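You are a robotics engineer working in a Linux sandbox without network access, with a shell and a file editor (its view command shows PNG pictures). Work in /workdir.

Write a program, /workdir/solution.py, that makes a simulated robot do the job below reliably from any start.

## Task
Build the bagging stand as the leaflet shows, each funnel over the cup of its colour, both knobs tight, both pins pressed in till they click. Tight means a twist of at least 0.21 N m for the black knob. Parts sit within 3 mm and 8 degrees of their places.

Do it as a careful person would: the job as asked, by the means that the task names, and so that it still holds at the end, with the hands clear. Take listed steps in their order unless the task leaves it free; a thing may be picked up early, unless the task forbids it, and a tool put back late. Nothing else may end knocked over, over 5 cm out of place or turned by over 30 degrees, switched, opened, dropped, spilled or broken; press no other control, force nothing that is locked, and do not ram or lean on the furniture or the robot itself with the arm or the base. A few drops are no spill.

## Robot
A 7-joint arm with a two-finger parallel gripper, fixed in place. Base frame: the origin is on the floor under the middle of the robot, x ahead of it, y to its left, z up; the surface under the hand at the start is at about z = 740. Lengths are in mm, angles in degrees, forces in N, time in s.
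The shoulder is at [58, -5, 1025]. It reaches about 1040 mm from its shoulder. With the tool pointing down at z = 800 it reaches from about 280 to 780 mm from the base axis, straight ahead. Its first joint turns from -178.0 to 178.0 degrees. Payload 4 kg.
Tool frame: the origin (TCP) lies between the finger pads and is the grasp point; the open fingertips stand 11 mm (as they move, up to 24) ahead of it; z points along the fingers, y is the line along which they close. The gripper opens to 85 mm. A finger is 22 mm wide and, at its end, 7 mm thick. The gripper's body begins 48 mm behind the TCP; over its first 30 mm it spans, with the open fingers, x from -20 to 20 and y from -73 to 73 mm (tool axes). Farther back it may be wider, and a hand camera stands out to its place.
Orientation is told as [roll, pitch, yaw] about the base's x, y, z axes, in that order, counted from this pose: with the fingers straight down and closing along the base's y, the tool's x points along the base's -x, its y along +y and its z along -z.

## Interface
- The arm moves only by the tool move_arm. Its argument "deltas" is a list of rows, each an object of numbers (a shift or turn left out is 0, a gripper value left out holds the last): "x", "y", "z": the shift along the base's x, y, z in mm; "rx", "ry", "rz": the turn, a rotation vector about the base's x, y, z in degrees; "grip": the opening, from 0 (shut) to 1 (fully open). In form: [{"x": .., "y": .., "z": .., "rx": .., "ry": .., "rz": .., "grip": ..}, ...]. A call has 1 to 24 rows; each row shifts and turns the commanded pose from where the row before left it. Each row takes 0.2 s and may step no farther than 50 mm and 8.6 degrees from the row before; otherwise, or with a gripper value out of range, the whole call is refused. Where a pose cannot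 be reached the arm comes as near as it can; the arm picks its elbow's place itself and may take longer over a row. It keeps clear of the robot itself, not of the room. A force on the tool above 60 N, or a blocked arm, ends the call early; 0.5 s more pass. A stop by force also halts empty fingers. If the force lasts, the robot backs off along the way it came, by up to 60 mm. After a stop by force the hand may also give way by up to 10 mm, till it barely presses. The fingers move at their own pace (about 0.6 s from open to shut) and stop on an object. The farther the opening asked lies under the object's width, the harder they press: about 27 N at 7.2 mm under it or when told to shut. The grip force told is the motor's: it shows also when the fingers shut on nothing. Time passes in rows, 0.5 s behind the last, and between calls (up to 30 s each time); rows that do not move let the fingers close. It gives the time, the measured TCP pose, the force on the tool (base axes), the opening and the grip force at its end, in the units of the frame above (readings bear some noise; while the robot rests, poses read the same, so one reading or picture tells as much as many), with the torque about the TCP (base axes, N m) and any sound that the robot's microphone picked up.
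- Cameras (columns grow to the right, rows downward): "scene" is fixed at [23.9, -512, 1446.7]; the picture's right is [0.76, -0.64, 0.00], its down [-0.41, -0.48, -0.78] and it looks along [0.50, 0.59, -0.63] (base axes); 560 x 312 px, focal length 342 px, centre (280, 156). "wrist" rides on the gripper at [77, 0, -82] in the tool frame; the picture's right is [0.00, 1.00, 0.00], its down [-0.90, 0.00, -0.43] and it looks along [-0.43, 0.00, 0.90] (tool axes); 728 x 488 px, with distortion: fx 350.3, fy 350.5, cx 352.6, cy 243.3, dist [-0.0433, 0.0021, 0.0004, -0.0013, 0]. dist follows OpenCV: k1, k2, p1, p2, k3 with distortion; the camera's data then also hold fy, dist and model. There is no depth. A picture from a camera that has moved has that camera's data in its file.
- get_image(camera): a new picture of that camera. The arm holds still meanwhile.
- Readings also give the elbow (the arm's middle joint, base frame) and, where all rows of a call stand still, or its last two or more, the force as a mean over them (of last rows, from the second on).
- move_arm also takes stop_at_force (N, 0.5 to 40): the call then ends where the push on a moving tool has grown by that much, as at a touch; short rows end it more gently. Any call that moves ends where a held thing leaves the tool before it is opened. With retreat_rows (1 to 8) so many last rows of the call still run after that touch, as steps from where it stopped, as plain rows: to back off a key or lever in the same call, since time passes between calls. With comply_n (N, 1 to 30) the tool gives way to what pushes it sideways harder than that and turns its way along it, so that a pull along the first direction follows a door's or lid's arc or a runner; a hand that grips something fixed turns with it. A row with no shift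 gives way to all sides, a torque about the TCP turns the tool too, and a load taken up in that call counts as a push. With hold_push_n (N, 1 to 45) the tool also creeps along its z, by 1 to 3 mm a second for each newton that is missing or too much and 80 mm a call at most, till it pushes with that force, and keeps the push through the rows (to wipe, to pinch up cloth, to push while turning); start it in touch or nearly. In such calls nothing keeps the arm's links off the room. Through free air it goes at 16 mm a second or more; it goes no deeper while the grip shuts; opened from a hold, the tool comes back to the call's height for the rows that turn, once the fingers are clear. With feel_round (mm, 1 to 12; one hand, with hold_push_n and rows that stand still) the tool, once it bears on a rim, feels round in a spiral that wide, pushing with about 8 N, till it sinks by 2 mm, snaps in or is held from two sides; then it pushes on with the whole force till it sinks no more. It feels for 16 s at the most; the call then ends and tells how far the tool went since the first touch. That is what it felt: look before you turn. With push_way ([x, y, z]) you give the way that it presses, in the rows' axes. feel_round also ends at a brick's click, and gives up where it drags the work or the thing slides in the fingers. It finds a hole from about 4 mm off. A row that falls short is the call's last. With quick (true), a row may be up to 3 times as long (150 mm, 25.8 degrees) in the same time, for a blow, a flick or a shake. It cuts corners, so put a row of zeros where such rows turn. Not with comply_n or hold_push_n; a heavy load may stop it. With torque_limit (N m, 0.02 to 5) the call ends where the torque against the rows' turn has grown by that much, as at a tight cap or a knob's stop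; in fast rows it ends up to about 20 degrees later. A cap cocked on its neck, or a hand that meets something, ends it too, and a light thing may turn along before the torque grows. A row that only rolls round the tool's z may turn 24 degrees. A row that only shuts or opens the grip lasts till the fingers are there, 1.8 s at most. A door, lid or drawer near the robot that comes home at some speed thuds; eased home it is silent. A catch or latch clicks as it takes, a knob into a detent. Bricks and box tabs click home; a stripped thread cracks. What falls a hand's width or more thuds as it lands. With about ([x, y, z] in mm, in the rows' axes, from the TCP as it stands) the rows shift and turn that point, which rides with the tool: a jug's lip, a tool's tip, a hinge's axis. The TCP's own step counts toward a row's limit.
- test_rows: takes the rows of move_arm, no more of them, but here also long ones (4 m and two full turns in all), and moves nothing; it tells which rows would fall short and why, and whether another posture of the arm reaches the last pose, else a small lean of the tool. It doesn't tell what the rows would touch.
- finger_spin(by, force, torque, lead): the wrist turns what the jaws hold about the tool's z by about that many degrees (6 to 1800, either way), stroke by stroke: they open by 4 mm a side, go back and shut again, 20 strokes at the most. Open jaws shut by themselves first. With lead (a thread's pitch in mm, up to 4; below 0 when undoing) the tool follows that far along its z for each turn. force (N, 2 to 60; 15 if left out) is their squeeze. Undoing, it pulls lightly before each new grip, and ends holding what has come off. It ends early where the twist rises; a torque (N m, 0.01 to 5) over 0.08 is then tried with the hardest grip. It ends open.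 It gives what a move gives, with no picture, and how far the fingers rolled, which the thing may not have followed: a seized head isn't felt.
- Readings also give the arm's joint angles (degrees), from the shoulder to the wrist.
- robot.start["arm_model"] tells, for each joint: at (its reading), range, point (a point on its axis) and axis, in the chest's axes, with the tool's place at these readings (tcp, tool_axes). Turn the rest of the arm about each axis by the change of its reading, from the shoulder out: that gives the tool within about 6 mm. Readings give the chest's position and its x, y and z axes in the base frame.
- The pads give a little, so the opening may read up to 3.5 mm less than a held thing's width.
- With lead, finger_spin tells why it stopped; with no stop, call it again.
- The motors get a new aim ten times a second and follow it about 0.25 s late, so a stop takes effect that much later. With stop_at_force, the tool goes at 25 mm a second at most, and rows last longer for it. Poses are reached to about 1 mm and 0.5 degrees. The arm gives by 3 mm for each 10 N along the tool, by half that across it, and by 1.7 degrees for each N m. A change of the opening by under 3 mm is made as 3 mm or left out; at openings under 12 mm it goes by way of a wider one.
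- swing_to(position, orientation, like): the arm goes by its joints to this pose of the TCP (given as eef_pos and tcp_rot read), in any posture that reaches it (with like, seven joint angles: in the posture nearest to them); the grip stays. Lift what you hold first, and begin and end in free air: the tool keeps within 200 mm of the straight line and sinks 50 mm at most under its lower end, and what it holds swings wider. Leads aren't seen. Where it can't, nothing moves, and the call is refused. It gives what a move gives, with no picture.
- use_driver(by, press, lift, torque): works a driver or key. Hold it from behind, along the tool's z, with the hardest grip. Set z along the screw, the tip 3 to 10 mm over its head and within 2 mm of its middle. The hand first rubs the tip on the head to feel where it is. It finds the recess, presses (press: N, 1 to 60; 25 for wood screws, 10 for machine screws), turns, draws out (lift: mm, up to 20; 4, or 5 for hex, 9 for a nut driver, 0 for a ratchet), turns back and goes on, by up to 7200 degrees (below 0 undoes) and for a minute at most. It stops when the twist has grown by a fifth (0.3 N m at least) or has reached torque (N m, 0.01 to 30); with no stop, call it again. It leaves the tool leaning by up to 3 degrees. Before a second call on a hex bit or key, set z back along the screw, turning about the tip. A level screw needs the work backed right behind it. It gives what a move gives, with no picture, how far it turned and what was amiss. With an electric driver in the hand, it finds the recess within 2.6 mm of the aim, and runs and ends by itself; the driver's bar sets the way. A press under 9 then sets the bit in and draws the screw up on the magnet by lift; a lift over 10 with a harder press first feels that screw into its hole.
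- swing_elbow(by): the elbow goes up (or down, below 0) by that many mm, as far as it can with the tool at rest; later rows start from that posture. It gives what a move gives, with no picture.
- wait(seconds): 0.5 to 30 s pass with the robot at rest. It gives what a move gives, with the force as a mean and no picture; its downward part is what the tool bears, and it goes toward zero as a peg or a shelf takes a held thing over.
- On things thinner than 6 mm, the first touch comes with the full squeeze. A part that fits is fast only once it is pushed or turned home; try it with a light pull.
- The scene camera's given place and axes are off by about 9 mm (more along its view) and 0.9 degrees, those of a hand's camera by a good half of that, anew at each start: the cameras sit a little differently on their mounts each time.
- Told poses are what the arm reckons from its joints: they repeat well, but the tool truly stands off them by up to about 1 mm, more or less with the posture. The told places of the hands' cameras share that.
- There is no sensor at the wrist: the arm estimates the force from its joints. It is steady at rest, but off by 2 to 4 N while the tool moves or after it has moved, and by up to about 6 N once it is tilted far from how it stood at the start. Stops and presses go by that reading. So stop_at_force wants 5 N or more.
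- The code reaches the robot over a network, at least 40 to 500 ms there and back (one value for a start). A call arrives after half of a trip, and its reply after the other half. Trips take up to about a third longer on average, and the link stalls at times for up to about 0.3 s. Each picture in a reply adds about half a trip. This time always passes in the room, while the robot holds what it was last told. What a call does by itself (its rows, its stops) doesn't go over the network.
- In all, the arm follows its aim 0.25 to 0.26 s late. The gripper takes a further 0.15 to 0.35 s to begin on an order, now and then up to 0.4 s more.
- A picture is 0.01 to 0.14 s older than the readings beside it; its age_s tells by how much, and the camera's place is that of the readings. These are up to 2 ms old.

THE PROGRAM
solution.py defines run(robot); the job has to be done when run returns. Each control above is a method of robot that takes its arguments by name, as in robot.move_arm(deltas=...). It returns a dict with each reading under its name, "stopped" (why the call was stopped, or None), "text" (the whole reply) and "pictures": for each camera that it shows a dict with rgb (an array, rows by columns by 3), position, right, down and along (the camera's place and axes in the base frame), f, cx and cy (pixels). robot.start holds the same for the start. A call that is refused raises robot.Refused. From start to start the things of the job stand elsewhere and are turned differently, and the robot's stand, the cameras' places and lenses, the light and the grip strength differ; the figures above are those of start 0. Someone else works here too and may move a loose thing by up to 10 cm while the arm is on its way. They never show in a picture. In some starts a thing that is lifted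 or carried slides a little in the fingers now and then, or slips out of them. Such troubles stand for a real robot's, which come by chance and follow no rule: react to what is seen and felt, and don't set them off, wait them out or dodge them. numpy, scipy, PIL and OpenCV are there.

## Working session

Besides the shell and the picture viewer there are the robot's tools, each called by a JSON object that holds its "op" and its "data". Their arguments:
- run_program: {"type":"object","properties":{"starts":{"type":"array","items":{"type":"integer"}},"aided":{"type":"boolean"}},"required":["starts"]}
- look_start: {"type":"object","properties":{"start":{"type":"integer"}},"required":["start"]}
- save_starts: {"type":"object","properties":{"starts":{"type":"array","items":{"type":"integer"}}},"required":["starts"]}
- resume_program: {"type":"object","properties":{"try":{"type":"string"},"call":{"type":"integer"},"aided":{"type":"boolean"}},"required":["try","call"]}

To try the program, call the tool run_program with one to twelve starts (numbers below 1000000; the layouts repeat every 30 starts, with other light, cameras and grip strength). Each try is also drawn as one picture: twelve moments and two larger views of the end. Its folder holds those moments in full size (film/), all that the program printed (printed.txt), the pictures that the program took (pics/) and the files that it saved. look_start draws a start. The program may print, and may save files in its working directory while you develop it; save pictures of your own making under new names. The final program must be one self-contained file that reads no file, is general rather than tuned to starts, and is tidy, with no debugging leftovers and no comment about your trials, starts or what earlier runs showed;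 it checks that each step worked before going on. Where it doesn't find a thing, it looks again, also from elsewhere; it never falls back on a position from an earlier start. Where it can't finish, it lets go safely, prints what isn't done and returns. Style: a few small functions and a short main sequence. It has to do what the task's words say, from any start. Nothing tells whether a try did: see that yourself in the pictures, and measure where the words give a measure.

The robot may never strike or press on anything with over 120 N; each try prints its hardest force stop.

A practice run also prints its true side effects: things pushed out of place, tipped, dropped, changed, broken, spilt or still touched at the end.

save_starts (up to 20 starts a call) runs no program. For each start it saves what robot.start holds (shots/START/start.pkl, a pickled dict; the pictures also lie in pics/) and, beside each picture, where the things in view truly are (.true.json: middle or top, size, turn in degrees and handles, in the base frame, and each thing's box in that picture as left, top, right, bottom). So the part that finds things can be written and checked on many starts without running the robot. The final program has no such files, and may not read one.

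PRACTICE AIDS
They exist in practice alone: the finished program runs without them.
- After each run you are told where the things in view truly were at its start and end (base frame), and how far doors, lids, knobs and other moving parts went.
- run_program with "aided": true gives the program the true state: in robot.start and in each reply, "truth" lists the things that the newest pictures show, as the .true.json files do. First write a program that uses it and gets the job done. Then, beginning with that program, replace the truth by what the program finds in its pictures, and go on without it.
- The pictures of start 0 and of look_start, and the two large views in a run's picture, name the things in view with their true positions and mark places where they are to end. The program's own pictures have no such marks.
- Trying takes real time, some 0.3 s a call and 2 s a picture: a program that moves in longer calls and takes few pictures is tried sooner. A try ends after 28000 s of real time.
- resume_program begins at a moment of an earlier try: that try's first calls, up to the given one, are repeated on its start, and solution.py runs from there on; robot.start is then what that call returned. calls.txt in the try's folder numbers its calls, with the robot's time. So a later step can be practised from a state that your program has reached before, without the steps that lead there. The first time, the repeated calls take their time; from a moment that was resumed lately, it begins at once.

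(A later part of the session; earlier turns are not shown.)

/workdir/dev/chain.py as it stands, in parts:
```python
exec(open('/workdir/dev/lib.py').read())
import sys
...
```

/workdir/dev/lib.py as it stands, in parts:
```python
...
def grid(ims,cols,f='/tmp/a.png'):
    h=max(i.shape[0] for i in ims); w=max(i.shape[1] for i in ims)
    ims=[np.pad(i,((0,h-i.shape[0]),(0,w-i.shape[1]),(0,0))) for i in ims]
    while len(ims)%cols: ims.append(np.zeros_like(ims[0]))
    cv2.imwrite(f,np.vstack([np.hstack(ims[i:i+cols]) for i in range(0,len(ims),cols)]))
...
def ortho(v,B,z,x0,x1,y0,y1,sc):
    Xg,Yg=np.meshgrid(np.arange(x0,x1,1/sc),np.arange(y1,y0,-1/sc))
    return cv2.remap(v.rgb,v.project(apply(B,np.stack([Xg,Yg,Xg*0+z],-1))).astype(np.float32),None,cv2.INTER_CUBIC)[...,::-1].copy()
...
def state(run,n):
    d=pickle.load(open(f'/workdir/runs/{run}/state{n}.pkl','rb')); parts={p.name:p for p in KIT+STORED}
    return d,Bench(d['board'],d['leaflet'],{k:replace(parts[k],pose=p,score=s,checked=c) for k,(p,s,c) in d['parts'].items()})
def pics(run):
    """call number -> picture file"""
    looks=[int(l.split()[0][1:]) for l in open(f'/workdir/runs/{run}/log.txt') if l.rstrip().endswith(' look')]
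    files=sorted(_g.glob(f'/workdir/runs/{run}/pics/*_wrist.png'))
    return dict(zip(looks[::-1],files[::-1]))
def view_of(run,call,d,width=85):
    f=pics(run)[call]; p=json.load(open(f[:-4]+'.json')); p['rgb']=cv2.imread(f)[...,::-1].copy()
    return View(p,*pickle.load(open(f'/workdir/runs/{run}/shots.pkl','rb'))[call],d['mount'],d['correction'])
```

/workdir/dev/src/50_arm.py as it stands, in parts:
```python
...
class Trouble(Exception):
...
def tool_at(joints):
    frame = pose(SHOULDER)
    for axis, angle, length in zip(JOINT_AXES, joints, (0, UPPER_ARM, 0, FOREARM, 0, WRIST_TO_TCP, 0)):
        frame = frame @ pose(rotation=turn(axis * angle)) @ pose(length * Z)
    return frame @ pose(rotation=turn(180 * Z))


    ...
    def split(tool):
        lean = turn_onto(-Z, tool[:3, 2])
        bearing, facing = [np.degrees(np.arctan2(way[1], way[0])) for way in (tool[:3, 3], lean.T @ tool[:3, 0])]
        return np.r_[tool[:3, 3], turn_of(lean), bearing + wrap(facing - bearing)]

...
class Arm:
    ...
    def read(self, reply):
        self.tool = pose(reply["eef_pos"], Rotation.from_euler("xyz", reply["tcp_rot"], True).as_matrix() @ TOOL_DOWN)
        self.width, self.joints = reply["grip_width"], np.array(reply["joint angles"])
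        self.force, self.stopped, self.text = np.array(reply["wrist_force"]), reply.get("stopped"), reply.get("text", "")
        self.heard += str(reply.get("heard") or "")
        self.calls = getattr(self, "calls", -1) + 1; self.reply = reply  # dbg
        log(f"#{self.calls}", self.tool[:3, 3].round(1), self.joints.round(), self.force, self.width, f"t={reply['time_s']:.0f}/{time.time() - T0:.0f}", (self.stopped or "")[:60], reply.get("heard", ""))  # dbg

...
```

{"op": "run_program", "data": {"starts": [122,130,134,138], "aided": true}}

```text
start 122: the program ran to its end; ended at 232 s after 115 calls; force stops 0; side effects: bs tube0 is still touched; picture: runs/025_start122/film.png
truly, at the start (base frame, mm): funnel bridge middle [375.0, 276.0, 765.0], turned -45.0 degrees; blue catch cup middle [322.0, 513.0, 777.0], turned -45.0 degrees; blue stand funnel middle [313.0, 737.0, 770.0], turned 38.0 degrees; yellow catch cup middle [385.0, 576.0, 777.0], turned -45.0 degrees; yellow stand funnel middle [168.0, 431.0, 779.0], turned -93.0 degrees; red catch cup middle [131.0, 577.0, 771.0], turned 21.0 degrees; red stand funnel middle [235.0, 618.0, 779.0], turned -150.0 degrees; spacer tube middle [682.0, 383.0, 761.0], turned -101.0 degrees; thick washer middle [711.0, 313.0, 750.0], turned 118.0 degrees; spacer tube middle [751.0, 151.0, 784.0], turned -179.0 degrees; thick washer middle [783.0, 336.0, 744.0], turned -130.0 degrees; bag pad middle [551.0, 85.0, 762.0], turned -45.0 degrees; brass keeper bar middle [614.0, 127.0, 755.0], turned -159.0 degrees; black knob middle [852.0, 278.0, 749.0], turned 76.0 degrees; black knob middle [698.0, 84.0, 758.0], turned -23.0 degrees; bag pin middle [741.0, 235.0, 777.0], turned -45.0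 degrees
truly, at the end (base frame, mm): funnel bridge middle [375.0, 276.0, 765.0], turned -45.0 degrees; blue catch cup middle [463.0, 467.0, 779.0], turned 3.0 degrees; blue stand funnel middle [313.0, 737.0, 770.0], turned 38.0 degrees; yellow catch cup middle [514.0, 415.0, 779.0], turned -68.0 degrees; yellow stand funnel middle [168.0, 431.0, 779.0], turned -93.0 degrees; red catch cup middle [565.0, 364.0, 779.0], turned -86.0 degrees; red stand funnel middle [235.0, 618.0, 779.0], turned -150.0 degrees; spacer tube middle [423.0, 384.0, 1083.0], turned -54.0 degrees; thick washer middle [711.0, 313.0, 750.0], turned 118.0 degrees; spacer tube middle [751.0, 151.0, 784.0], turned -179.0 degrees; thick washer middle [783.0, 336.0, 744.0], turned -130.0 degrees; bag pad middle [551.0, 85.0, 762.0], turned -45.0 degrees; brass keeper bar middle [614.0, 127.0, 755.0], turned -159.0 degrees; black knob middle [852.0, 278.0, 749.0], turned 76.0 degrees; black knob middle [698.0, 84.0, 758.0], turned -23.0 degrees; bag pin middle [741.0, 235.0, 777.0], turned -45.0 degrees
swing_to was refused: it found no way there; nothing moved; trying again
Stopped: swing_to was refused: it found no way there; nothing moved. Not fitted: left tube, right tube, bridge, left washer, right washer, left knob, right knob, blue funnel, yellow funnel, red funnel, far pin, near pin, pad, keeper.

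start 130: the program ran to its end; ended at 225 s after 121 calls; force stops 0; side effects: bs cup red is still touched; picture: runs/025_start130/film.png
truly, at the start (base frame, mm): funnel bridge middle [304.0, 276.0, 765.0], turned -45.0 degrees; blue catch cup middle [115.0, 383.0, 775.0], turned 37.0 degrees; blue stand funnel middle [330.0, 708.0, 770.0], turned 46.0 degrees; yellow catch cup middle [315.0, 576.0, 777.0], turned -45.0 degrees; yellow stand funnel middle [32.0, 468.0, 779.0], turned -114.0 degrees; red catch cup middle [28.0, 593.0, 760.0], turned -134.0 degrees; red stand funnel middle [157.0, 693.0, 761.0], turned -55.0 degrees; spacer tube middle [641.0, 303.0, 784.0], turned -101.0 degrees; thick washer middle [584.0, 370.0, 750.0], turned 131.0 degrees; spacer tube middle [735.0, 251.0, 775.0], turned -147.0 degrees; thick washer middle [747.0, 346.0, 744.0], turned 12.0 degrees; bag pad middle [481.0, 85.0, 762.0], turned -45.0 degrees; brass keeper bar middle [351.0, 128.0, 751.0], turned -118.0 degrees; black knob middle [818.0, 404.0, 749.0], turned 37.0 degrees; black knob middle [287.0, 195.0, 752.0], turned 170.0 degrees; bag pin middle [670.0, 235.0, 777.0], turned -45.0 degrees
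truly, at the end (base frame, mm): funnel bridge middle [304.0, 276.0, 765.0], turned -45.0 degrees; blue catch cup middle [392.0, 466.0, 779.0], turned 61.0 degrees; blue stand funnel middle [330.0, 708.0, 770.0], turned 46.0 degrees; yellow catch cup middle [443.0, 416.0, 779.0], turned -64.0 degrees; yellow stand funnel middle [33.0, 468.0, 779.0], turned -114.0 degrees; red catch cup middle [457.0, 284.0, 1090.0], turned 90.0 degrees; red stand funnel middle [157.0, 693.0, 761.0], turned -55.0 degrees; spacer tube middle [641.0, 303.0, 784.0], turned -101.0 degrees; thick washer middle [584.0, 370.0, 750.0], turned 131.0 degrees; spacer tube middle [735.0, 251.0, 775.0], turned -147.0 degrees; bag pad middle [481.0, 85.0, 762.0], turned -45.0 degrees; brass keeper bar middle [351.0, 128.0, 751.0], turned -118.0 degrees; black knob middle [287.0, 195.0, 752.0], turned 170.0 degrees; stand base middle [414.0, 385.0, 806.0], turned -45.0 degrees; bagging stand work board middle [375.0, 347.0, 755.0], turned -45.0 degrees; bagging stand leaflet middle [619.0, 580.0, 873.0], turned -49.0 degrees
swing_to was refused: it found no way there; nothing moved; trying again
swing_to was refused: it found no way there; nothing moved; trying again
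Stopped: swing_to was refused: it found no way there; nothing moved. Not fitted: red cup, left tube, right tube, bridge, left washer, right washer, left knob, right knob, blue funnel, yellow funnel, red funnel, far pin, near pin, pad, keeper.

start 134: the program ran to its end; ended at 448 s after 200 calls; force stops 0; side effects: bs washer0 is still touched; picture: runs/025_start134/film.png
truly, at the start (base frame, mm): funnel bridge middle [304.0, 276.0, 765.0], turned -45.0 degrees; blue catch cup middle [251.0, 513.0, 777.0], turned -45.0 degrees; blue stand funnel middle [228.0, 764.0, 761.0], turned -168.0 degrees; yellow catch cup middle [315.0, 576.0, 777.0], turned -45.0 degrees; yellow stand funnel middle [106.0, 467.0, 780.0], turned -60.0 degrees; red catch cup middle [149.0, 377.0, 775.0], turned -159.0 degrees; red stand funnel middle [146.0, 624.0, 779.0], turned -128.0 degrees; spacer tube middle [681.0, 152.0, 784.0], turned 82.0 degrees; thick washer middle [696.0, 258.0, 750.0], turned -151.0 degrees; spacer tube middle [614.0, 201.0, 784.0], turned -6.0 degrees; thick washer middle [609.0, 319.0, 753.0], turned -46.0 degrees; bag pad middle [481.0, 85.0, 762.0], turned -45.0 degrees; brass keeper bar middle [622.0, 56.0, 750.0], turned 136.0 degrees; black knob middle [767.0, 217.0, 754.0], turned 133.0 degrees; black knob middle [513.0, 190.0, 758.0], turned 173.0 degrees; bag pin middle [670.0, 235.0, 777.0], turned -45.0 degrees
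truly, at the end (base frame, mm): funnel bridge middle [444.0, 416.0, 839.0], turned -45.0 degrees; blue catch cup middle [393.0, 467.0, 779.0], turned -4.0 degrees; blue stand funnel middle [228.0, 764.0, 761.0], turned -168.0 degrees; yellow catch cup middle [444.0, 415.0, 779.0], turned -67.0 degrees; yellow stand funnel middle [107.0, 467.0, 780.0], turned -60.0 degrees; red catch cup middle [495.0, 364.0, 779.0], turned 120.0 degrees; red stand funnel middle [146.0, 625.0, 779.0], turned -128.0 degrees; spacer tube middle [356.0, 504.0, 800.0], turned 123.0 degrees; thick washer middle [521.0, 189.0, 1079.0], turned -151.0 degrees; spacer tube middle [532.0, 328.0, 800.0], turned 12.0 degrees; thick washer middle [356.0, 504.0, 847.0], turned -17.0 degrees; bag pad middle [481.0, 85.0, 762.0], turned -45.0 degrees; brass keeper bar middle [622.0, 56.0, 750.0], turned 135.0 degrees; black knob middle [767.0, 217.0, 754.0], turned 133.0 degrees; black knob middle [513.0, 190.0, 758.0], turned 172.0 degrees; bag pin middle [670.0, 235.0, 777.0], turned -45.0 degrees
swing_to was refused: it found no way there; nothing moved; trying again
Stopped: swing_to was refused: it found no way there; nothing moved. Not fitted: right washer, left knob, right knob, blue funnel, yellow funnel, red funnel, far pin, near pin, pad, keeper.

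start 138: the program ran to its end; ended at 637 s after 338 calls; force stops 0; side effects: bs knob1 is still touched; picture: runs/025_start138/film.png
truly, at the start (base frame, mm): funnel bridge middle [198.0, 382.0, 765.0], turned -45.0 degrees; blue catch cup middle [38.0, 485.0, 775.0], turned 23.0 degrees; blue stand funnel middle [234.0, 797.0, 770.0], turned 97.0 degrees; yellow catch cup middle [107.0, 803.0, 775.0], turned -43.0 degrees; yellow stand funnel middle [-22.0, 655.0, 779.0], turned -133.0 degrees; red catch cup middle [86.0, 384.0, 771.0], turned -44.0 degrees; red stand funnel middle [-1.0, 762.0, 761.0], turned 117.0 degrees; spacer tube middle [541.0, 450.0, 767.0], turned 163.0 degrees; thick washer middle [445.0, 509.0, 750.0], turned 151.0 degrees; spacer tube middle [501.0, 488.0, 767.0], turned -73.0 degrees; thick washer middle [598.0, 417.0, 744.0], turned -37.0 degrees; bag pad middle [375.0, 191.0, 762.0], turned -45.0 degrees; brass keeper bar middle [196.0, 269.0, 749.0], turned -130.0 degrees; black knob middle [480.0, 383.0, 758.0], turned -37.0 degrees; black knob middle [288.0, 192.0, 750.0], turned -44.0 degrees; bag pin middle [564.0, 341.0, 777.0], turned -45.0 degrees
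truly, at the end (base frame, mm): funnel bridge middle [337.0, 520.0, 839.0], turned -45.0 degrees; blue catch cup middle [287.0, 572.0, 779.0], turned 28.0 degrees; blue stand funnel middle [234.0, 797.0, 770.0], turned 97.0 degrees; yellow catch cup middle [337.0, 520.0, 779.0], turned -68.0 degrees; yellow stand funnel middle [-22.0, 656.0, 779.0], turned -133.0 degrees; red catch cup middle [389.0, 470.0, 779.0], turned -66.0 degrees; red stand funnel middle [-1.0, 762.0, 761.0], turned 117.0 degrees; spacer tube middle [249.0, 609.0, 800.0], turned -93.0 degrees; thick washer middle [426.0, 433.0, 847.0], turned -28.0 degrees; spacer tube middle [425.0, 433.0, 800.0], turned -30.0 degrees; thick washer middle [249.0, 608.0, 847.0], turned -86.0 degrees; bag pad middle [375.0, 191.0, 762.0], turned -45.0 degrees; brass keeper bar middle [196.0, 269.0, 749.0], turned -130.0 degrees; black knob middle [480.0, 383.0, 758.0], turned -37.0 degrees; black knob middle [106.0, 452.0, 1085.0], turned 19.0 degrees; bag pin middle [564.0, 341.0, 777.0], turned -45.0 degrees
swing_to was refused: it found no way there; nothing moved; trying again
swing_to was refused: it found no way there; nothing moved; trying again
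the left knob is not where it was; trying again
the left knob is not where it was; trying again
swing_to was refused: it found no way there; nothing moved; trying again
Stopped: swing_to was refused: it found no way there; nothing moved. Not fitted: left knob, right knob, blue funnel, yellow funnel, red funnel, far pin, near pin, pad, keeper.
```

```bash
cd /workdir; for s in 122 130 134 138; do echo "=== $s"; grep -n -B14 -m1 TROUBLE runs/025_start$s/log.txt | cut -c1-150; grep swing runs/025_start$s/calls.txt | cut -c1-260; done
```

```text
=== 122
150-#100 [406.8 368.7 887.6] [ 48.  26.   0. 109.   4.  27.  -9.] [-0.2  1.3 -1.6] 85.10 t=197/343  
151-#101 look
152-#102 [412.2 327.5 884.1] [ -1.  31. -41. 124. -11.   3.  18.] [ 0.7  2.  -1.6] 85.10 t=198/345  
153-#103 look
154-inspected 0.79 [-40.06  11.46  33.57] 89.83 | truth [ 0.2 -0.5  0.1] tilt 90
155-plan left tube False 6.68 34 leans 45.00 45.00
156-#104 [353.9 383.5 823.8] [  93.   43.   21.  118. -108.  -32.   34.] [ 1.9  1.1 -2.9] 34.40 t=219/380  
157-#105 look
158-confirm left tube 0.75 [-0.57  0.05 -0.11] 1.74 | truth [ 0.8 -0.6 -0.3] tilt 90
159-#106 [358.2 383.2 822. ] [  91.   42.   20.  118. -108.  -30.   37.] [ 1.4  1.7 -1.3] 34.40 t=221/382  
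160-#107 [385.4 382.9 792.9] [  89.   48.   23.  117. -102.  -26.   30.] [ 1.1  2.1 -2.2] 34.40 t=223/385  
161-#108 [384.9 383.8 792.8] [  89.   48.   23.  117. -102.  -26.   31.] [ 0.6  2.1 -2. ] 18.00 t=225/389  
162-#109 [384.3 383.4 817.2] [  88.   44.   21.  117. -106.  -28.   37.] [ 0.3  4.  -2.7] 18.00 t=226/393  
163-#110 [ 383.7  383.6 1020.5] [  81.   19.   10.  105. -130.  -52.   78.] [ 0.8  0.4 -2.9] 18.00 t=228/396  
164:TROUBLE swing_to was refused: it found no way there; nothing moved
99 195.2 s swing_to
=== 130
111-#69 look
112-#70 [ 62.2 547.  870.6] [ 50.  39. -44. 113.  52.  10. -47.] [-0.8  0.3  0.1] 84.70 t=137/240  
113-#71 look
114-#72 [  62.8  546.1 1019.9] [ 33.  35. -73. 101.  37.  37. -33.] [-0.1  0.6 -0.5] 84.70 t=139/242  
115-#73 [  63.3  545.7 1020. ] [ 33.  35. -73. 101.  37.  37. -33.] [-0.4  0.4  0. ] 84.70 t=140/243  
116-#74 [  63.3  545.7 1020. ] [ 33.  35. -73. 101.  37.  37. -33.] [-0.4  0.4  0. ] 84.70 t=140/244  
117-#75 [ 111.1  476.7 1020. ] [ 60.   7.  -8. 122. -60.  28.  61.] [ 0.1  1.3 -0.5] 84.70 t=146/248  
118-#76 [111.5 476.2 868. ] [  74.   29.    9.  135. -123.   35.  130.] [ 0.3  1.6 -0.3] 84.70 t=148/250  
119-#77 look
120-hollow []
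121-hollow [0.2]
122-inspected 0.68 [-418.97  -71.38   19.4 ] 90.00 | truth [-1.   0.5  1.3] tilt 90
123-plan red cup False 3.98 57 leans 25.74 24.00
124-#78 [ 111.6  475.9 1020.8] [ 80.   6.  14. 123. -64.  30.  65.] [-0.7  1.  -0.2] 84.70 t=155/261  
125:TROUBLE swing_to was refused: it found no way there; nothing moved
3 10.1 s swing_to
75 146.2 s swing_to
96 193.4 s swing_to
=== 134
279-#184 [665.3 209.6 862.1] [ -8.  44. -28.  95.  -4.  16.  11.] [0.9 1.1 0.2] 85.30 t=411/741  
280-#185 look
281-inspected 0.60 [290.99 163.2    8.76] 41.95 | truth [0.  0.3 1.8] tilt 43
282-plan right washer False 7.09 38 leans 19.15 45.00
283-#186 [682.2 270.5 820.2] [  50.   63.   48.   60.  -31.   60. -149.] [ 1.5  1.9 -0.3] 38.00 t=427/765  
284-#187 [685.4 277.1 816.6] [  50.   68.   54.   53.  -32.   68. -171.] [ 1.  -0.3 -2.1] 38.00 t=430/768  
285-#188 look
286-confirm right washer 0.80 [ 2.49  0.56 -0.07] 0.69 | truth [-2.4 -0.2  1.8] tilt 43
287-#189 [688.6 276.6 811. ] [  50.   69.   53.   51.  -32.   69. -172.] [ 0.9  2.6 -0.4] 38.00 t=431/770  
288-#190 [690.8 277.4 810.7] [  49.   69.   53.   50.  -32.   70. -172.] [ 0.  -0.4 -0.2] 38.00 t=433/771  
289-#191 [700.2 267.6 772.8] [  48.   72.   52.   50.  -33.   66. -171.] [ 1.5  0.8 -0.3] 38.00 t=436/773  
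290-#192 [700.1 267.6 773. ] [  48.   72.   52.   50.  -33.   66. -171.] [1.7 0.8 0. ] 21.20 t=437/778  
291-#193 [700.7 267.6 798.4] [  48.   70.   53.   49.  -32.   69. -171.] [ 1.8  0.4 -0.7] 21.20 t=439/785  
292-#194 [ 523.5  199.9 1020.2] [  72.   36.   66.   83.  -17.   71. -166.] [ 2.7  1.5 -0.9] 21.20 t=442/791  
293:TROUBLE swing_to was refused: it found no way there; nothing moved
66 163.4 s swing_to
69 167.8 s swing_to
72 172.4 s swing_to
76 187.2 s swing_to
79 191.3 s swing_to
86 206.6 s swing_to
=== 138
108-=== state2 at call 69 time 137.50 real 240
109-#70 [ 86.2 371.9 876.1] [  81.   22.  -34.  138.   86.   40. -110.] [ 0.2 -0.1 -0.5] 85.20 t=143/244  
110-#71 [  94.6  409.3 1021. ] [ 45.   8. -64. 118.  48.  49. -58.] [-1.3 -1.9 -0.5] 85.20 t=144/246  
111-#72 [  94.8  408.9 1020.3] [ 46.   8. -64. 118.  48.  49. -58.] [-1.1 -1.8 -0.5] 85.20 t=145/246  
112-#73 [  95.8  409.  1020.3] [ 45.   8. -64. 118.  48.  49. -58.] [-1.3 -1.5 -0.2] 85.20 t=146/247  
113-#74 [  95.8  409.  1020.4] [ 45.   8. -64. 118.  48.  49. -58.] [-1.5 -1.5 -0.2] 85.20 t=147/248  
114-#75 [  92.2  410.1 1020. ] [ 82.   4.  -6. 111.   6.  47. -14.] [-1.   0.  -0.6] 85.20 t=150/251  
115-#76 [ 81.6 362.7 883.5] [ 86.  12.  -4. 133.  17.  17. -28.] [-0.7 -0.3  0.5] 85.20 t=152/252  
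116-#77 look
117-#78 [129.4 370.3 881.4] [ 20.  25. -53. 142.   6.  -5.   2.] [-1.  -1.6  1.1] 85.20 t=154/254  
118-#79 look
119-inspected 0.58 [ -80.34 -177.97   29.29] 18.00 | truth [0.3 0.5 2. ] tilt 18
120-plan red cup True 0.65 57 leans 18.00 0.00
121-#80 [ 139.   395.8 1020.1] [-18.  16. -94. 122.  -1.  29.   2.] [-1.3 -0.5 -1. ] 85.20 t=157/259  
122:TROUBLE swing_to was refused: it found no way there; nothing moved
36 86.6 s swing_to
40 94.2 s swing_to
75 150.5 s swing_to
85 166.5 s swing_to
202 418.8 s swing_to
205 423.9 s swing_to
209 429.1 s swing_to
246 497.3 s swing_to
250 506.2 s swing_to
271 542.1 s swing_to
291 578.5 s swing_to
304 597.1 s swing_to
```

```bash
cd /workdir && sed -n '124,200p' runs/025_start130/log.txt | cut -c1-130 | grep -v look; echo; sed -n '121,142p' runs/025_start138/log.txt | cut -c1-130| grep -v look; echo ...; tail -n 95 runs/025_start138/log.txt | cut -c1-130| grep -v look; ls runs/025_start138
```

```text
#78 [ 111.6  475.9 1020.8] [ 80.   6.  14. 123. -64.  30.  65.] [-0.7  1.  -0.2] 84.70 t=155/261  
TROUBLE swing_to was refused: it found no way there; nothing moved
#79 [ 111.6  475.4 1061.5] [ 81.   3.  14. 118. -52.  34.  50.] [ 1.4  0.2 -1.5] 84.70 t=156/262  
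plan red cup False 4.10 57 leans 13.14 12.00
#80 [ 13.1 613.6 813.6] [99. 65.  9. 41. -4. 87. 42.] [ 0.8 -0.8  0.4] 56.80 t=164/271  
confirm red cup 0.75 [ 1.35 -0.27 -0.28] 0.16 | truth [-2.3  0.8  0.3] tilt 90
hollow [0.72]
hollow []
#82 [ 15.5 611.9 808.1] [98. 65.  9. 42. -4. 86. 42.] [ 0.3 -0.1  0.5] 56.80 t=165/273  
#83 [ 16.1 613.8 809.1] [98. 65.  8. 42. -4. 86. 43.] [ 0.5 -0.3 -0.5] 56.80 t=166/274  
#84 [ 19.2 604.6 769.4] [98. 66.  8. 47. -3. 80. 43.] [-0.1  0.7  0.8] 56.80 t=168/276  
#85 [ 19.1 604.6 769.4] [98. 66.  8. 47. -3. 80. 43.] [0.1 0.5 0.7] 40.90 t=170/278  
#86 [ 18.9 604.2 794.3] [99. 64. 10. 47. -5. 82. 44.] [-0.8  0.8 -0.4] 40.90 t=171/279  
#87 [468.8 282.7 822.7] [ 51.  50.  37.  83. -34.  70.  -6.] [-0.5  0.4  0.3] 40.90 t=176/286  
held 0.72 [-0.63  0.03  0.51] [-0.   -0.01 -0.02] | truth [1.6 0.3 0.4] tilt 90
#89 [470.  282.4 812.9] [ 50.  51.  36.  83. -34.  69.  -6.] [0.1 0.5 1.1] 40.90 t=177/289  
#90 [469.9 282.7 794.8] [ 50.  52.  36.  83. -35.  67.  -5.] [ 1.1 -0.2  0.9] 40.90 t=181/296 stopped in row 13: the force on the 
set down at -3.14
#91 [469.9 282.7 794.8] [ 50.  52.  36.  83. -35.  67.  -5.] [ 0.9 -0.2  0.6] 48.50 t=182/300  
#92 [469.7 283.3 839.8] [ 51.  48.  36.  82. -32.  72.  -7.] [ 0.6 -0.1 -0.3] 48.50 t=184/301  
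#93 [398.1 286.9 896.4] [102.  30.  60. 129. -10.  10.  -5.] [ 0.2  1.9 -1.3] 85.10 t=186/304  
#95 [ 398.1  287.5 1019.4] [ 92.   7.  38. 116.  34.  40. -41.] [ 0.5  0.7 -0.5] 85.10 t=190/308  
#96 [ 435.9  271.1 1020.2] [ 37.  11.   0. 103.   2.  48.  -6.] [ 0.5  0.9 -1.6] 85.10 t=193/310  
#97 [435.5 270.6 898.4] [ 37.  20.   0. 116.   4.  25.  -8.] [0.5 0.4 0.7] 85.10 t=195/312  
#99 [433.8 230.2 896.2] [-21.  27. -48. 130. -19.   4.  27.] [-0.3 -0.1 -0.3] 85.10 t=197/314  
#101 [546.2 262.6 912. ] [ 12.  38. -16.  82.  -5.  57.  10.] [ 0.3  0.6 -0.6] 85.10 t=198/316  
#103 [317.4 310.7 891.3] [ 96.  24.  23. 144. -66. -32.  30.] [ 0.5  0.3 -0.7] 85.10 t=202/321  
hollow [0.62]
hollow [0.0]
inspected 0.70 [100.06  12.93  44.79] 89.46 | truth [-0.5  1.5  1.9] tilt 90
plan red cup False 4.09 57 leans 13.73 12.00
#105 [479.6 289.9 837.9] [  18.   53.  -31.   72. -158.  -75.  129.] [ 1.4 -0.1  0.3] 57.20 t=212/335  
confirm red cup 0.80 [-1.6   0.28 -0.24] 0.38 | truth [1.1 1.2 1.4] tilt 90
hollow [0.55]
hollow []
#107 [476.7 289.6 832.6] [  18.   52.  -31.   74. -158.  -73.  128.] [ 1.4 -0.6  1.2] 57.20 t=213/337  
#108 [477.4 289.6 834.7] [  19.   53.  -31.   73. -157.  -74.  128.] [-0.1 -0.7 -0.2] 57.20 t=214/338  
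#109 [469.5 285.1 795. ] [  18.   55.  -31.   77. -156.  -68.  126.] [-0.3  0.4  1.2] 57.20 t=216/341  
#110 [469.3 284.7 795.2] [  18.   55.  -31.   77. -155.  -68.  126.] [-0.4  0.   1.2] 40.50 t=218/343  
#111 [469.5 285.3 820. ] [  18.   53.  -32.   76. -156.  -71.  127.] [ 0.2  1.1 -0.9] 40.50 t=220/345  
#112 [ 470.9  285.1 1018.8] [  19.   42.  -35.   57. -161.  -99.  131.] [-0.3  0.4  1. ] 40.50 t=222/349  
TROUBLE swing_to was refused: it found no way there; nothing moved
#113 [ 471.5  284.9 1058.4] [  20.   42.  -36.   50. -161. -106.  132.] [ 0.  -0.1 -0.2] 40.50 t=223/351  
#114 [ 472.1  284.9 1020. ] [  20.   42.  -34.   57. -162. -100.  131.] [-0.4  0.9  1. ] 40.50 t=224/352  
#115 [ 473.4  285.  1099.9] [  22.   42.  -35.   41. -160. -114.  133.] [1.2 0.5 0. ] 40.50 t=225/355  

#80 [ 139.   395.8 1020.1] [-18.  16. -94. 122.  -1.  29.   2.] [-1.3 -0.5 -1. ] 85.20 t=157/259  
TROUBLE swing_to was refused: it found no way there; nothing moved
#81 [ 138.7  395.  1060.1] [ -29.   16. -106.  117.   -1.   37.    0.] [ 0.1 -1.1 -1.2] 85.20 t=158/260  
plan red cup True 0.77 57 leans 8.29 12.00
#82 [ 138.8  395.4 1019.9] [-18.  16. -94. 122.  -1.  29.   2.] [-0.7 -0.4  1.4] 85.20 t=159/261  
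TROUBLE swing_to was refused: it found no way there; nothing moved
#83 [ 139.1  394.3 1059.7] [ -29.   16. -106.  117.   -1.   37.    1.] [-0.9 -1.3 -1.1] 85.20 t=160/261  
plan red cup True 1.07 57 leans 18.00 0.00
#84 [ 139.3  395.5 1020.1] [-18.  16. -94. 122.  -2.  29.   4.] [ 0.4 -0.8  1.2] 85.20 t=161/262  
#85 [  80.6  411.7 1020. ] [ 94.   8.  -4. 105.  18.  57.  19.] [-0.5 -0.2 -1.1] 85.20 t=166/267  
#86 [ 71.7 370.8 824.8] [ 95.  26.  -7. 130.  52.  23. -23.] [0.1 1.1 0.8] 57.20 t=169/268  
confirm red cup 0.74 [ 1.69 -0.34 -0.09] 1.03 | truth [-1.4  0.9  2.1] tilt 18
#88 [ 75.1 371.7 821. ] [ 96.  26.  -5. 131.  55.  21. -25.] [-0.8  0.   0.5] 57.20 t=170/271  
#89 [ 84.  379.4 782.3] [100.  33.   3. 131.  70.  13. -40.] [-1.7 -2.   0.9] 57.20 t=172/273  
#90 [ 84.  379.9 782.3] [100.  33.   3. 131.  71.  13. -40.] [-1.7 -1.8  0.5] 40.40 t=174/277  
#91 [ 84.2 380.1 807.8] [ 93.  29.  -6. 130.  61.  19. -29.] [-1.4  0.3 -2.3] 40.40 t=176/280  
#92 [389.2 469.7 815.3] [ 42.  52. -26.  75.  24.  58.  33.] [ 0.2 -1.5  0.9] 40.40 t=178/286  
held 0.72 [ 0.62  0.01 -0.96] [ 0.14 -0.05 -0.01] | truth [-1.1  0.9  0.9] tilt 1
board 0.70 [0.51 0.31 0.35] [-0.   -0.    0.05]
#94 [388.6 469.4 814. ] [ 41.  52. -26.  76.  24.  58.  33.] [ 0.4 -1.3  0.9] 40.40 t=179/288  
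...
plan left knob False 2.17 46 leans 2.15 12.00
#253 [283.7 187.6 814.8] [ 63.  25.  28. 133. -22.  28.  29.] [ 0.  -0.8  2.1] 46.00 t=514/1018  
confirm left knob 0.83 [-0.72 -0.02 -0.03] 0.64 | truth [0.3 0.4 0. ] tilt 10
#255 [283.  186.9 809.7] [ 61.  26.  27. 133. -23.  27.  31.] [-0.2  0.4  1.8] 46.00 t=515/1019  
#256 [282.7 185.9 769.7] [ 55.  32.  19. 134. -29.  19.  36.] [-0.9 -0.6  0.8] 46.00 t=518/1022  
#257 [282.8 186.  769.9] [ 55.  32.  19. 134. -29.  19.  36.] [-0.9 -0.7  1.1] 30.00 t=520/1032  
#258 [282.6 185.7 794.6] [ 59.  28.  24. 134. -25.  24.  33.] [-0.7 -1.  -1.2] 30.00 t=521/1037  
#259 [113.7 447.7 806.9] [ 95.  44.  18.  92. -13.  58.  17.] [-1.2  0.1 -0.4] 30.00 t=524/1042  
held 0.69 [-0.31 -0.05  0.4 ] [ 0.02  0.95 -0.03] | truth [0.4 1.8 0.3] tilt 0
#261 [112.6 449.3 797.1] [ 95.  46.  18.  91. -13.  58.  17.] [ 0.  -0.6  0.2] 30.00 t=526/1046  
#262 [112.6 449.6 791. ] [ 94.  46.  17.  91. -13.  58.  17.] [-0.5 -0.1  2. ] 30.00 t=527/1051 stopped in row 4: the force on the
set down at 9.30
#263 [112.7 448.5 791. ] [ 94.  46.  17.  91. -13.  57.  17.] [-0.4  0.7  0.8] 36.80 t=528/1057  
#264 [112.9 449.  836.2] [ 95.  42.  18.  89. -11.  63.  16.] [-0.7 -0.2 -2.2] 36.80 t=530/1059  
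plan left knob True 0.38 46 leans 0.44 0.00
#265 [113.2 451.8 834.6] [ 94.  35.  16. 102. -13.  44.  19.] [-1.9 -0.7  0.2] 46.00 t=531/1060  
confirm left knob 0.24 [-2.05  0.31 -0.16] 2.35 | truth [-1.5 -3.1 -8.6] tilt 45
TROUBLE the left knob is not where it was
#267 [112.7 451.  874.8] [ 96.  31.  19. 100. -12.  51.  18.] [ 0.1 -1.1 -0.5] 46.00 t=532/1062  
#268 [ 34.5 414.9 986.6] [ 67.  19. -61. 118.  61.  60. -81.] [ 0.5 -0.3 -0.4] 85.20 t=537/1066  
#270 [  34.9  417.9 1020.7] [ 59.  18. -69. 114.  57.  65. -74.] [ 0.4 -0.5 -1.9] 85.20 t=538/1067  
#271 [ 111.3  446.2 1020.6] [ 84.   9.  -2. 105.   5.  48. -12.] [-1.9 -0.8 -0.8] 85.20 t=542/1071  
#272 [111.4 445.9 988. ] [ 84.  11.  -2. 109.   6.  42. -13.] [ 0.3 -0.1  1.5] 85.20 t=543/1071  
#274 [165.6 383.  985.2] [ 48.   2.  -8. 128. -47.  33.  52.] [-0.9 -0.4  0.3] 85.20 t=545/1074  
search left knob None 0.72 [-111.23 -114.15   21.7 ]
#276 [ 92.7 406.3 902. ] [ 87.  14. -14. 134.  78.  22. -93.] [ 0.1 -0.3  0.6] 85.20 t=553/1083  
#277 [  94.7  409.4 1019.4] [ 70.   0. -28. 121.  31.  36. -41.] [-1.5 -0.7 -0.3] 85.20 t=555/1085  
#278 [ 60.7 414.8 930.4] [ 82.  16. -32. 126.  64.  39. -83.] [-0.1 -1.1  0.8] 85.20 t=558/1088  
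#280 [105.4 430.1 875. ] [ 57.  25. -38. 122.  48.  27. -55.] [-0.9 -1.3  1.4] 85.20 t=559/1090  
#282 [131.1 399.2 871.6] [ 43.  22. -27. 138.  57. -12. -52.] [-0.7 -0.3  0.3] 85.20 t=561/1092  
inspected 0.75 [-110.94 -114.25   22.11] 47.27 | truth [-0.3  0.1 -0.5] tilt 45
plan left knob False 1.94 46 leans 23.59 24.00
#284 [108.4 422.9 820. ] [ 79.  28.  -3. 132.  37.  -4. -42.] [ 0.4 -0.9  1. ] 46.40 t=566/1099  
confirm left knob 0.77 [ 0.01 -0.05 -0.05] 0.44 | truth [-0.3  0.2 -0.4] tilt 45
#286 [108.3 425.7 815.4] [ 81.  28.  -1. 132.  36.  -4. -42.] [-0.4 -1.4  1.4] 46.40 t=566/1101  
#287 [109.1 441.1 778.6] [ 86.  35.   6. 130.  33. -11. -40.] [-0.3 -1.4  1.4] 46.40 t=569/1103  
#288 [109.  441.2 778.6] [ 86.  35.   6. 130.  33. -11. -40.] [-0.4 -1.5  1.5] 29.60 t=571/1111  
#289 [108.8 440.7 803.9] [ 82.  31.   0. 130.  35.  -5. -41.] [-0.1 -0.7 -1. ] 29.60 t=572/1115  
#290 [ 109.7  440.8 1019.2] [ 41.   9. -46. 110.   9.  41. -15.] [-0.4 -0.6 -1.3] 29.60 t=574/1120  
#291 [ 113.4  458.8 1019.5] [ 84.  41.  -1.  56.   3. 107.   5.] [ 1.6 -0.7 -0.3] 29.60 t=578/1127  
#292 [112.8 459.3 803.6] [83. 53. -3. 74.  4. 77.  3.] [-0.3  0.1  1.6] 29.60 t=580/1130  
held 0.67 [-1.27 -0.25  1.  ] [-0.   -1.77  0.02] | truth [ 0.5  1.1 -0.3] tilt 2
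#294 [113.3 460.6 794.9] [84. 53. -1. 76.  3. 74.  4.] [-0.3 -0.9  0.9] 29.60 t=581/1132  
#295 [113.5 459.8 788.6] [84. 54. -1. 76.  3. 73.  4.] [-0.1 -0.3  2.2] 29.60 t=583/1137 stopped in row 4: the force on the tool c
set down at 9.63
#296 [113.4 459.8 788.7] [84. 53. -1. 77.  3. 72.  4.] [-0.3  0.   1.8] 37.60 t=584/1143  
#297 [113.2 459.7 833.7] [84. 49. -1. 75.  3. 77.  4.] [-0.5 -0.9 -1.3] 37.60 t=585/1146  
plan left knob True 0.95 46 leans 0.27 0.00
#298 [113.7 456.4 835.3] [ 81.  35.  -3. 101.   3.  44.   4.] [-0.4  0.8 -1.8] 46.40 t=587/1147  
confirm left knob 0.34 [-3.33 -0.17  0.02] 2.34 | truth [ 0.1  0.3 -9.1] tilt 45
TROUBLE the left knob is not where it was
#300 [113.2 456.9 875.4] [81. 31. -3. 99.  3. 50.  3.] [-1.3  0.4 -1.9] 46.40 t=588/1149  
#301 [ 34.  415.8 987.4] [ 66.  21. -64. 118.  63.  63. -83.] [-0.7  0.6 -0.4] 85.20 t=592/1151  
#303 [  33.7  419.1 1020.8] [ 61.  19. -69. 114.  59.  66. -77.] [-0.7  0.4 -0.4] 85.20 t=593/1153  
#304 [ 112.2  445.1 1019.6] [ 83.   9.  -3. 105.   5.  48. -12.] [-1.3 -1.7 -1.6] 85.20 t=597/1155  
#305 [112.  445.5 988.6] [ 83.  11.  -3. 109.   6.  42. -13.] [-0.7 -0.3  1.3] 85.20 t=598/1156  
#307 [166.7 382.9 986.1] [ 43.   3. -13. 128. -47.  33.  52.] [-1.2 -0.3  0.4] 85.20 t=600/1158  
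search left knob None 0.53 [-111.77 -114.18   19.41]
#309 [ 97.8 405.7 905.8] [ 84.  13. -15. 135.  80.  20. -93.] [-0.2  0.2  0.3] 85.20 t=610/1169  
#310 [  97.4  407.9 1020.7] [ 70.  -1. -25. 122.  28.  34. -37.] [-0.4  0.5 -1.5] 85.20 t=611/1170  
#311 [ 58.5 414.9 928.1] [ 81.  17. -34. 126.  64.  40. -84.] [0.4 0.  1. ] 85.20 t=613/1172  
#313 [104.1 429.9 872.8] [ 56.  26. -40. 122.  50.  28. -56.] [-0.6 -1.7 -0.5] 85.20 t=614/1174  
#315 [131.1 399.9 869.8] [ 47.  22. -22. 139.  58. -14. -54.] [-1.  -0.3  0.1] 85.20 t=616/1176  
inspected 0.72 [-112.28 -112.58   21.09] 46.84 | truth [0.5 0.  0.5] tilt 45
plan left knob False 1.88 46 leans 22.91 24.00
#317 [ 99.6 427.5 819.3] [ 64.  34. -36. 129. -89. -27.  79.] [-0.7 -0.5  0.7] 46.40 t=624/1186  
confirm left knob 0.81 [-0.35  0.33 -0.  ] 0.56 | truth [ 0.9 -0.3  0.5] tilt 45
#319 [ 99.7 430.4 814.9] [ 64.  35. -36. 128. -90. -27.  80.] [-0.5 -1.   1.1] 46.40 t=625/1188  
#320 [105.6 445.  778.5] [ 65.  42. -34. 127. -78. -29.  70.] [ 0.1 -0.5  1. ] 46.40 t=628/1190  
#321 [105.2 444.9 778.6] [ 65.  42. -34. 127. -78. -30.  70.] [ 0.2 -0.4  0.4] 29.20 t=630/1198  
#322 [105.6 444.3 803. ] [ 65.  37. -34. 126. -88. -28.  79.] [-0.7 -0.4 -1.7] 29.20 t=631/1203  
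#323 [ 104.4  444.  1020.7] [  33.   21.  -74.  107. -139.  -55.  132.] [-1.2 -1.4 -1.8] 29.20 t=633/1207  
TROUBLE swing_to was refused: it found no way there; nothing moved
#324 [ 104.1  444.2 1061.6] [  30.   19.  -78.  101. -144.  -60.  137.] [-1.3 -1.1 -2.2] 29.20 t=634/1209  
#325 [ 103.6  444.5 1021.3] [  34.   21.  -74.  106. -139.  -55.  132.] [ 0.6 -0.7  0.2] 29.20 t=636/1212  
#326 [ 102.8  444.2 1102.7] [  27.   18.  -81.   95. -147.  -67.  141.] [-1.6  0.4 -1.5] 29.20 t=637/1215  
calls.txt
film
film.png
log.txt
pics
printed.txt
shots.pkl
solution.py
state0.pkl
state1.pkl
state2.pkl
state3.pkl
state4.pkl
state5.pkl
state6.pkl
state7.pkl
state8.pkl
```

```bash
cd /workdir && cat > dev/t5.py <<'E'
exec(open('/workdir/dev/lib.py').read())
import re
def meas(q0,q1):
    P=np.array([tool_at(q)[:3,3] for q in np.linspace(q0,q1,30)]); a,b=P[0],P[-1]
    t=np.clip((P-a)@(b-a)/max((b-a)@(b-a),1e-9),0,1)
    return round(min(a[2],b[2])-P[:,2].min()), round(norm(P-a-t[:,None]*(b-a),axis=1).max())
out=[]
for f in sorted(_g.glob('/workdir/runs/02[15]*/calls.txt')):
    L={}
    for l in open(f.replace('calls','log')):
        m=re.match(r'#(\d+) \[.*?\] \[(.*?)\].*t=(\d+)',l)
        if m: L[int(m[1])]=(np.array(m[2].split(),float),int(m[3]))
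    ks=sorted(L)
    for l in open(f):
        if 'swing' in l:
            t=float(l.split()[1]); k=min(ks,key=lambda k:abs(L[k][1]-t)); p=ks[ks.index(k)-1]
            out.append((*meas(L[p][0],L[k][0]),round(abs(L[p][0]-L[k][0]).max()),L[k][1]-L[p][1]))
print(sorted(out))
print('refused?',meas(np.array([-18,16,-94,122,-1,29,2]),np.array([94,8,-4,105,18,57,19])),meas(np.array([19,42,-35,57,-161,-99,131.]),np.array([37,11,0,103,2,48,-6.])))
E
python dev/t5.py
python - <<'E'
exec(open('/workdir/dev/lib.py').read())
d,b=state('025_start138',8); P=pics('025_start138')
ims=[]
for c in (269,273,279,302):
    if c in P: v=view_of('025_start138',c,d); ims.append(ortho(v,b.board,9,-200,200,-170,-20,2))
d,b=state('023_start84',99)
grid(ims,2)
E
```

```text
[(0, 0, 0, 1), (0, 0, 1, 1), (0, 0, 1, 1), (0, 0, 1, 2), (0, 0, 1, 2), (0, 0, 9, 1), (0, 119, 132, 7), (2, 20, 43, 3), (5, 11, 55, 3), (7, 24, 66, 4), (8, 18, 56, 3), (9, 16, 43, 3), (13, 21, 68, 4), (15, 19, 58, 3), (20, 24, 101, 6), (31, 45, 67, 4), (33, 48, 66, 4), (41, 45, 112, 5), (43, 47, 64, 4), (56, 82, 97, 6), (60, 68, 95, 5), (62, 107, 102, 7), (70, 86, 102, 6)]
refused? (41, 45) (1, 356)
```

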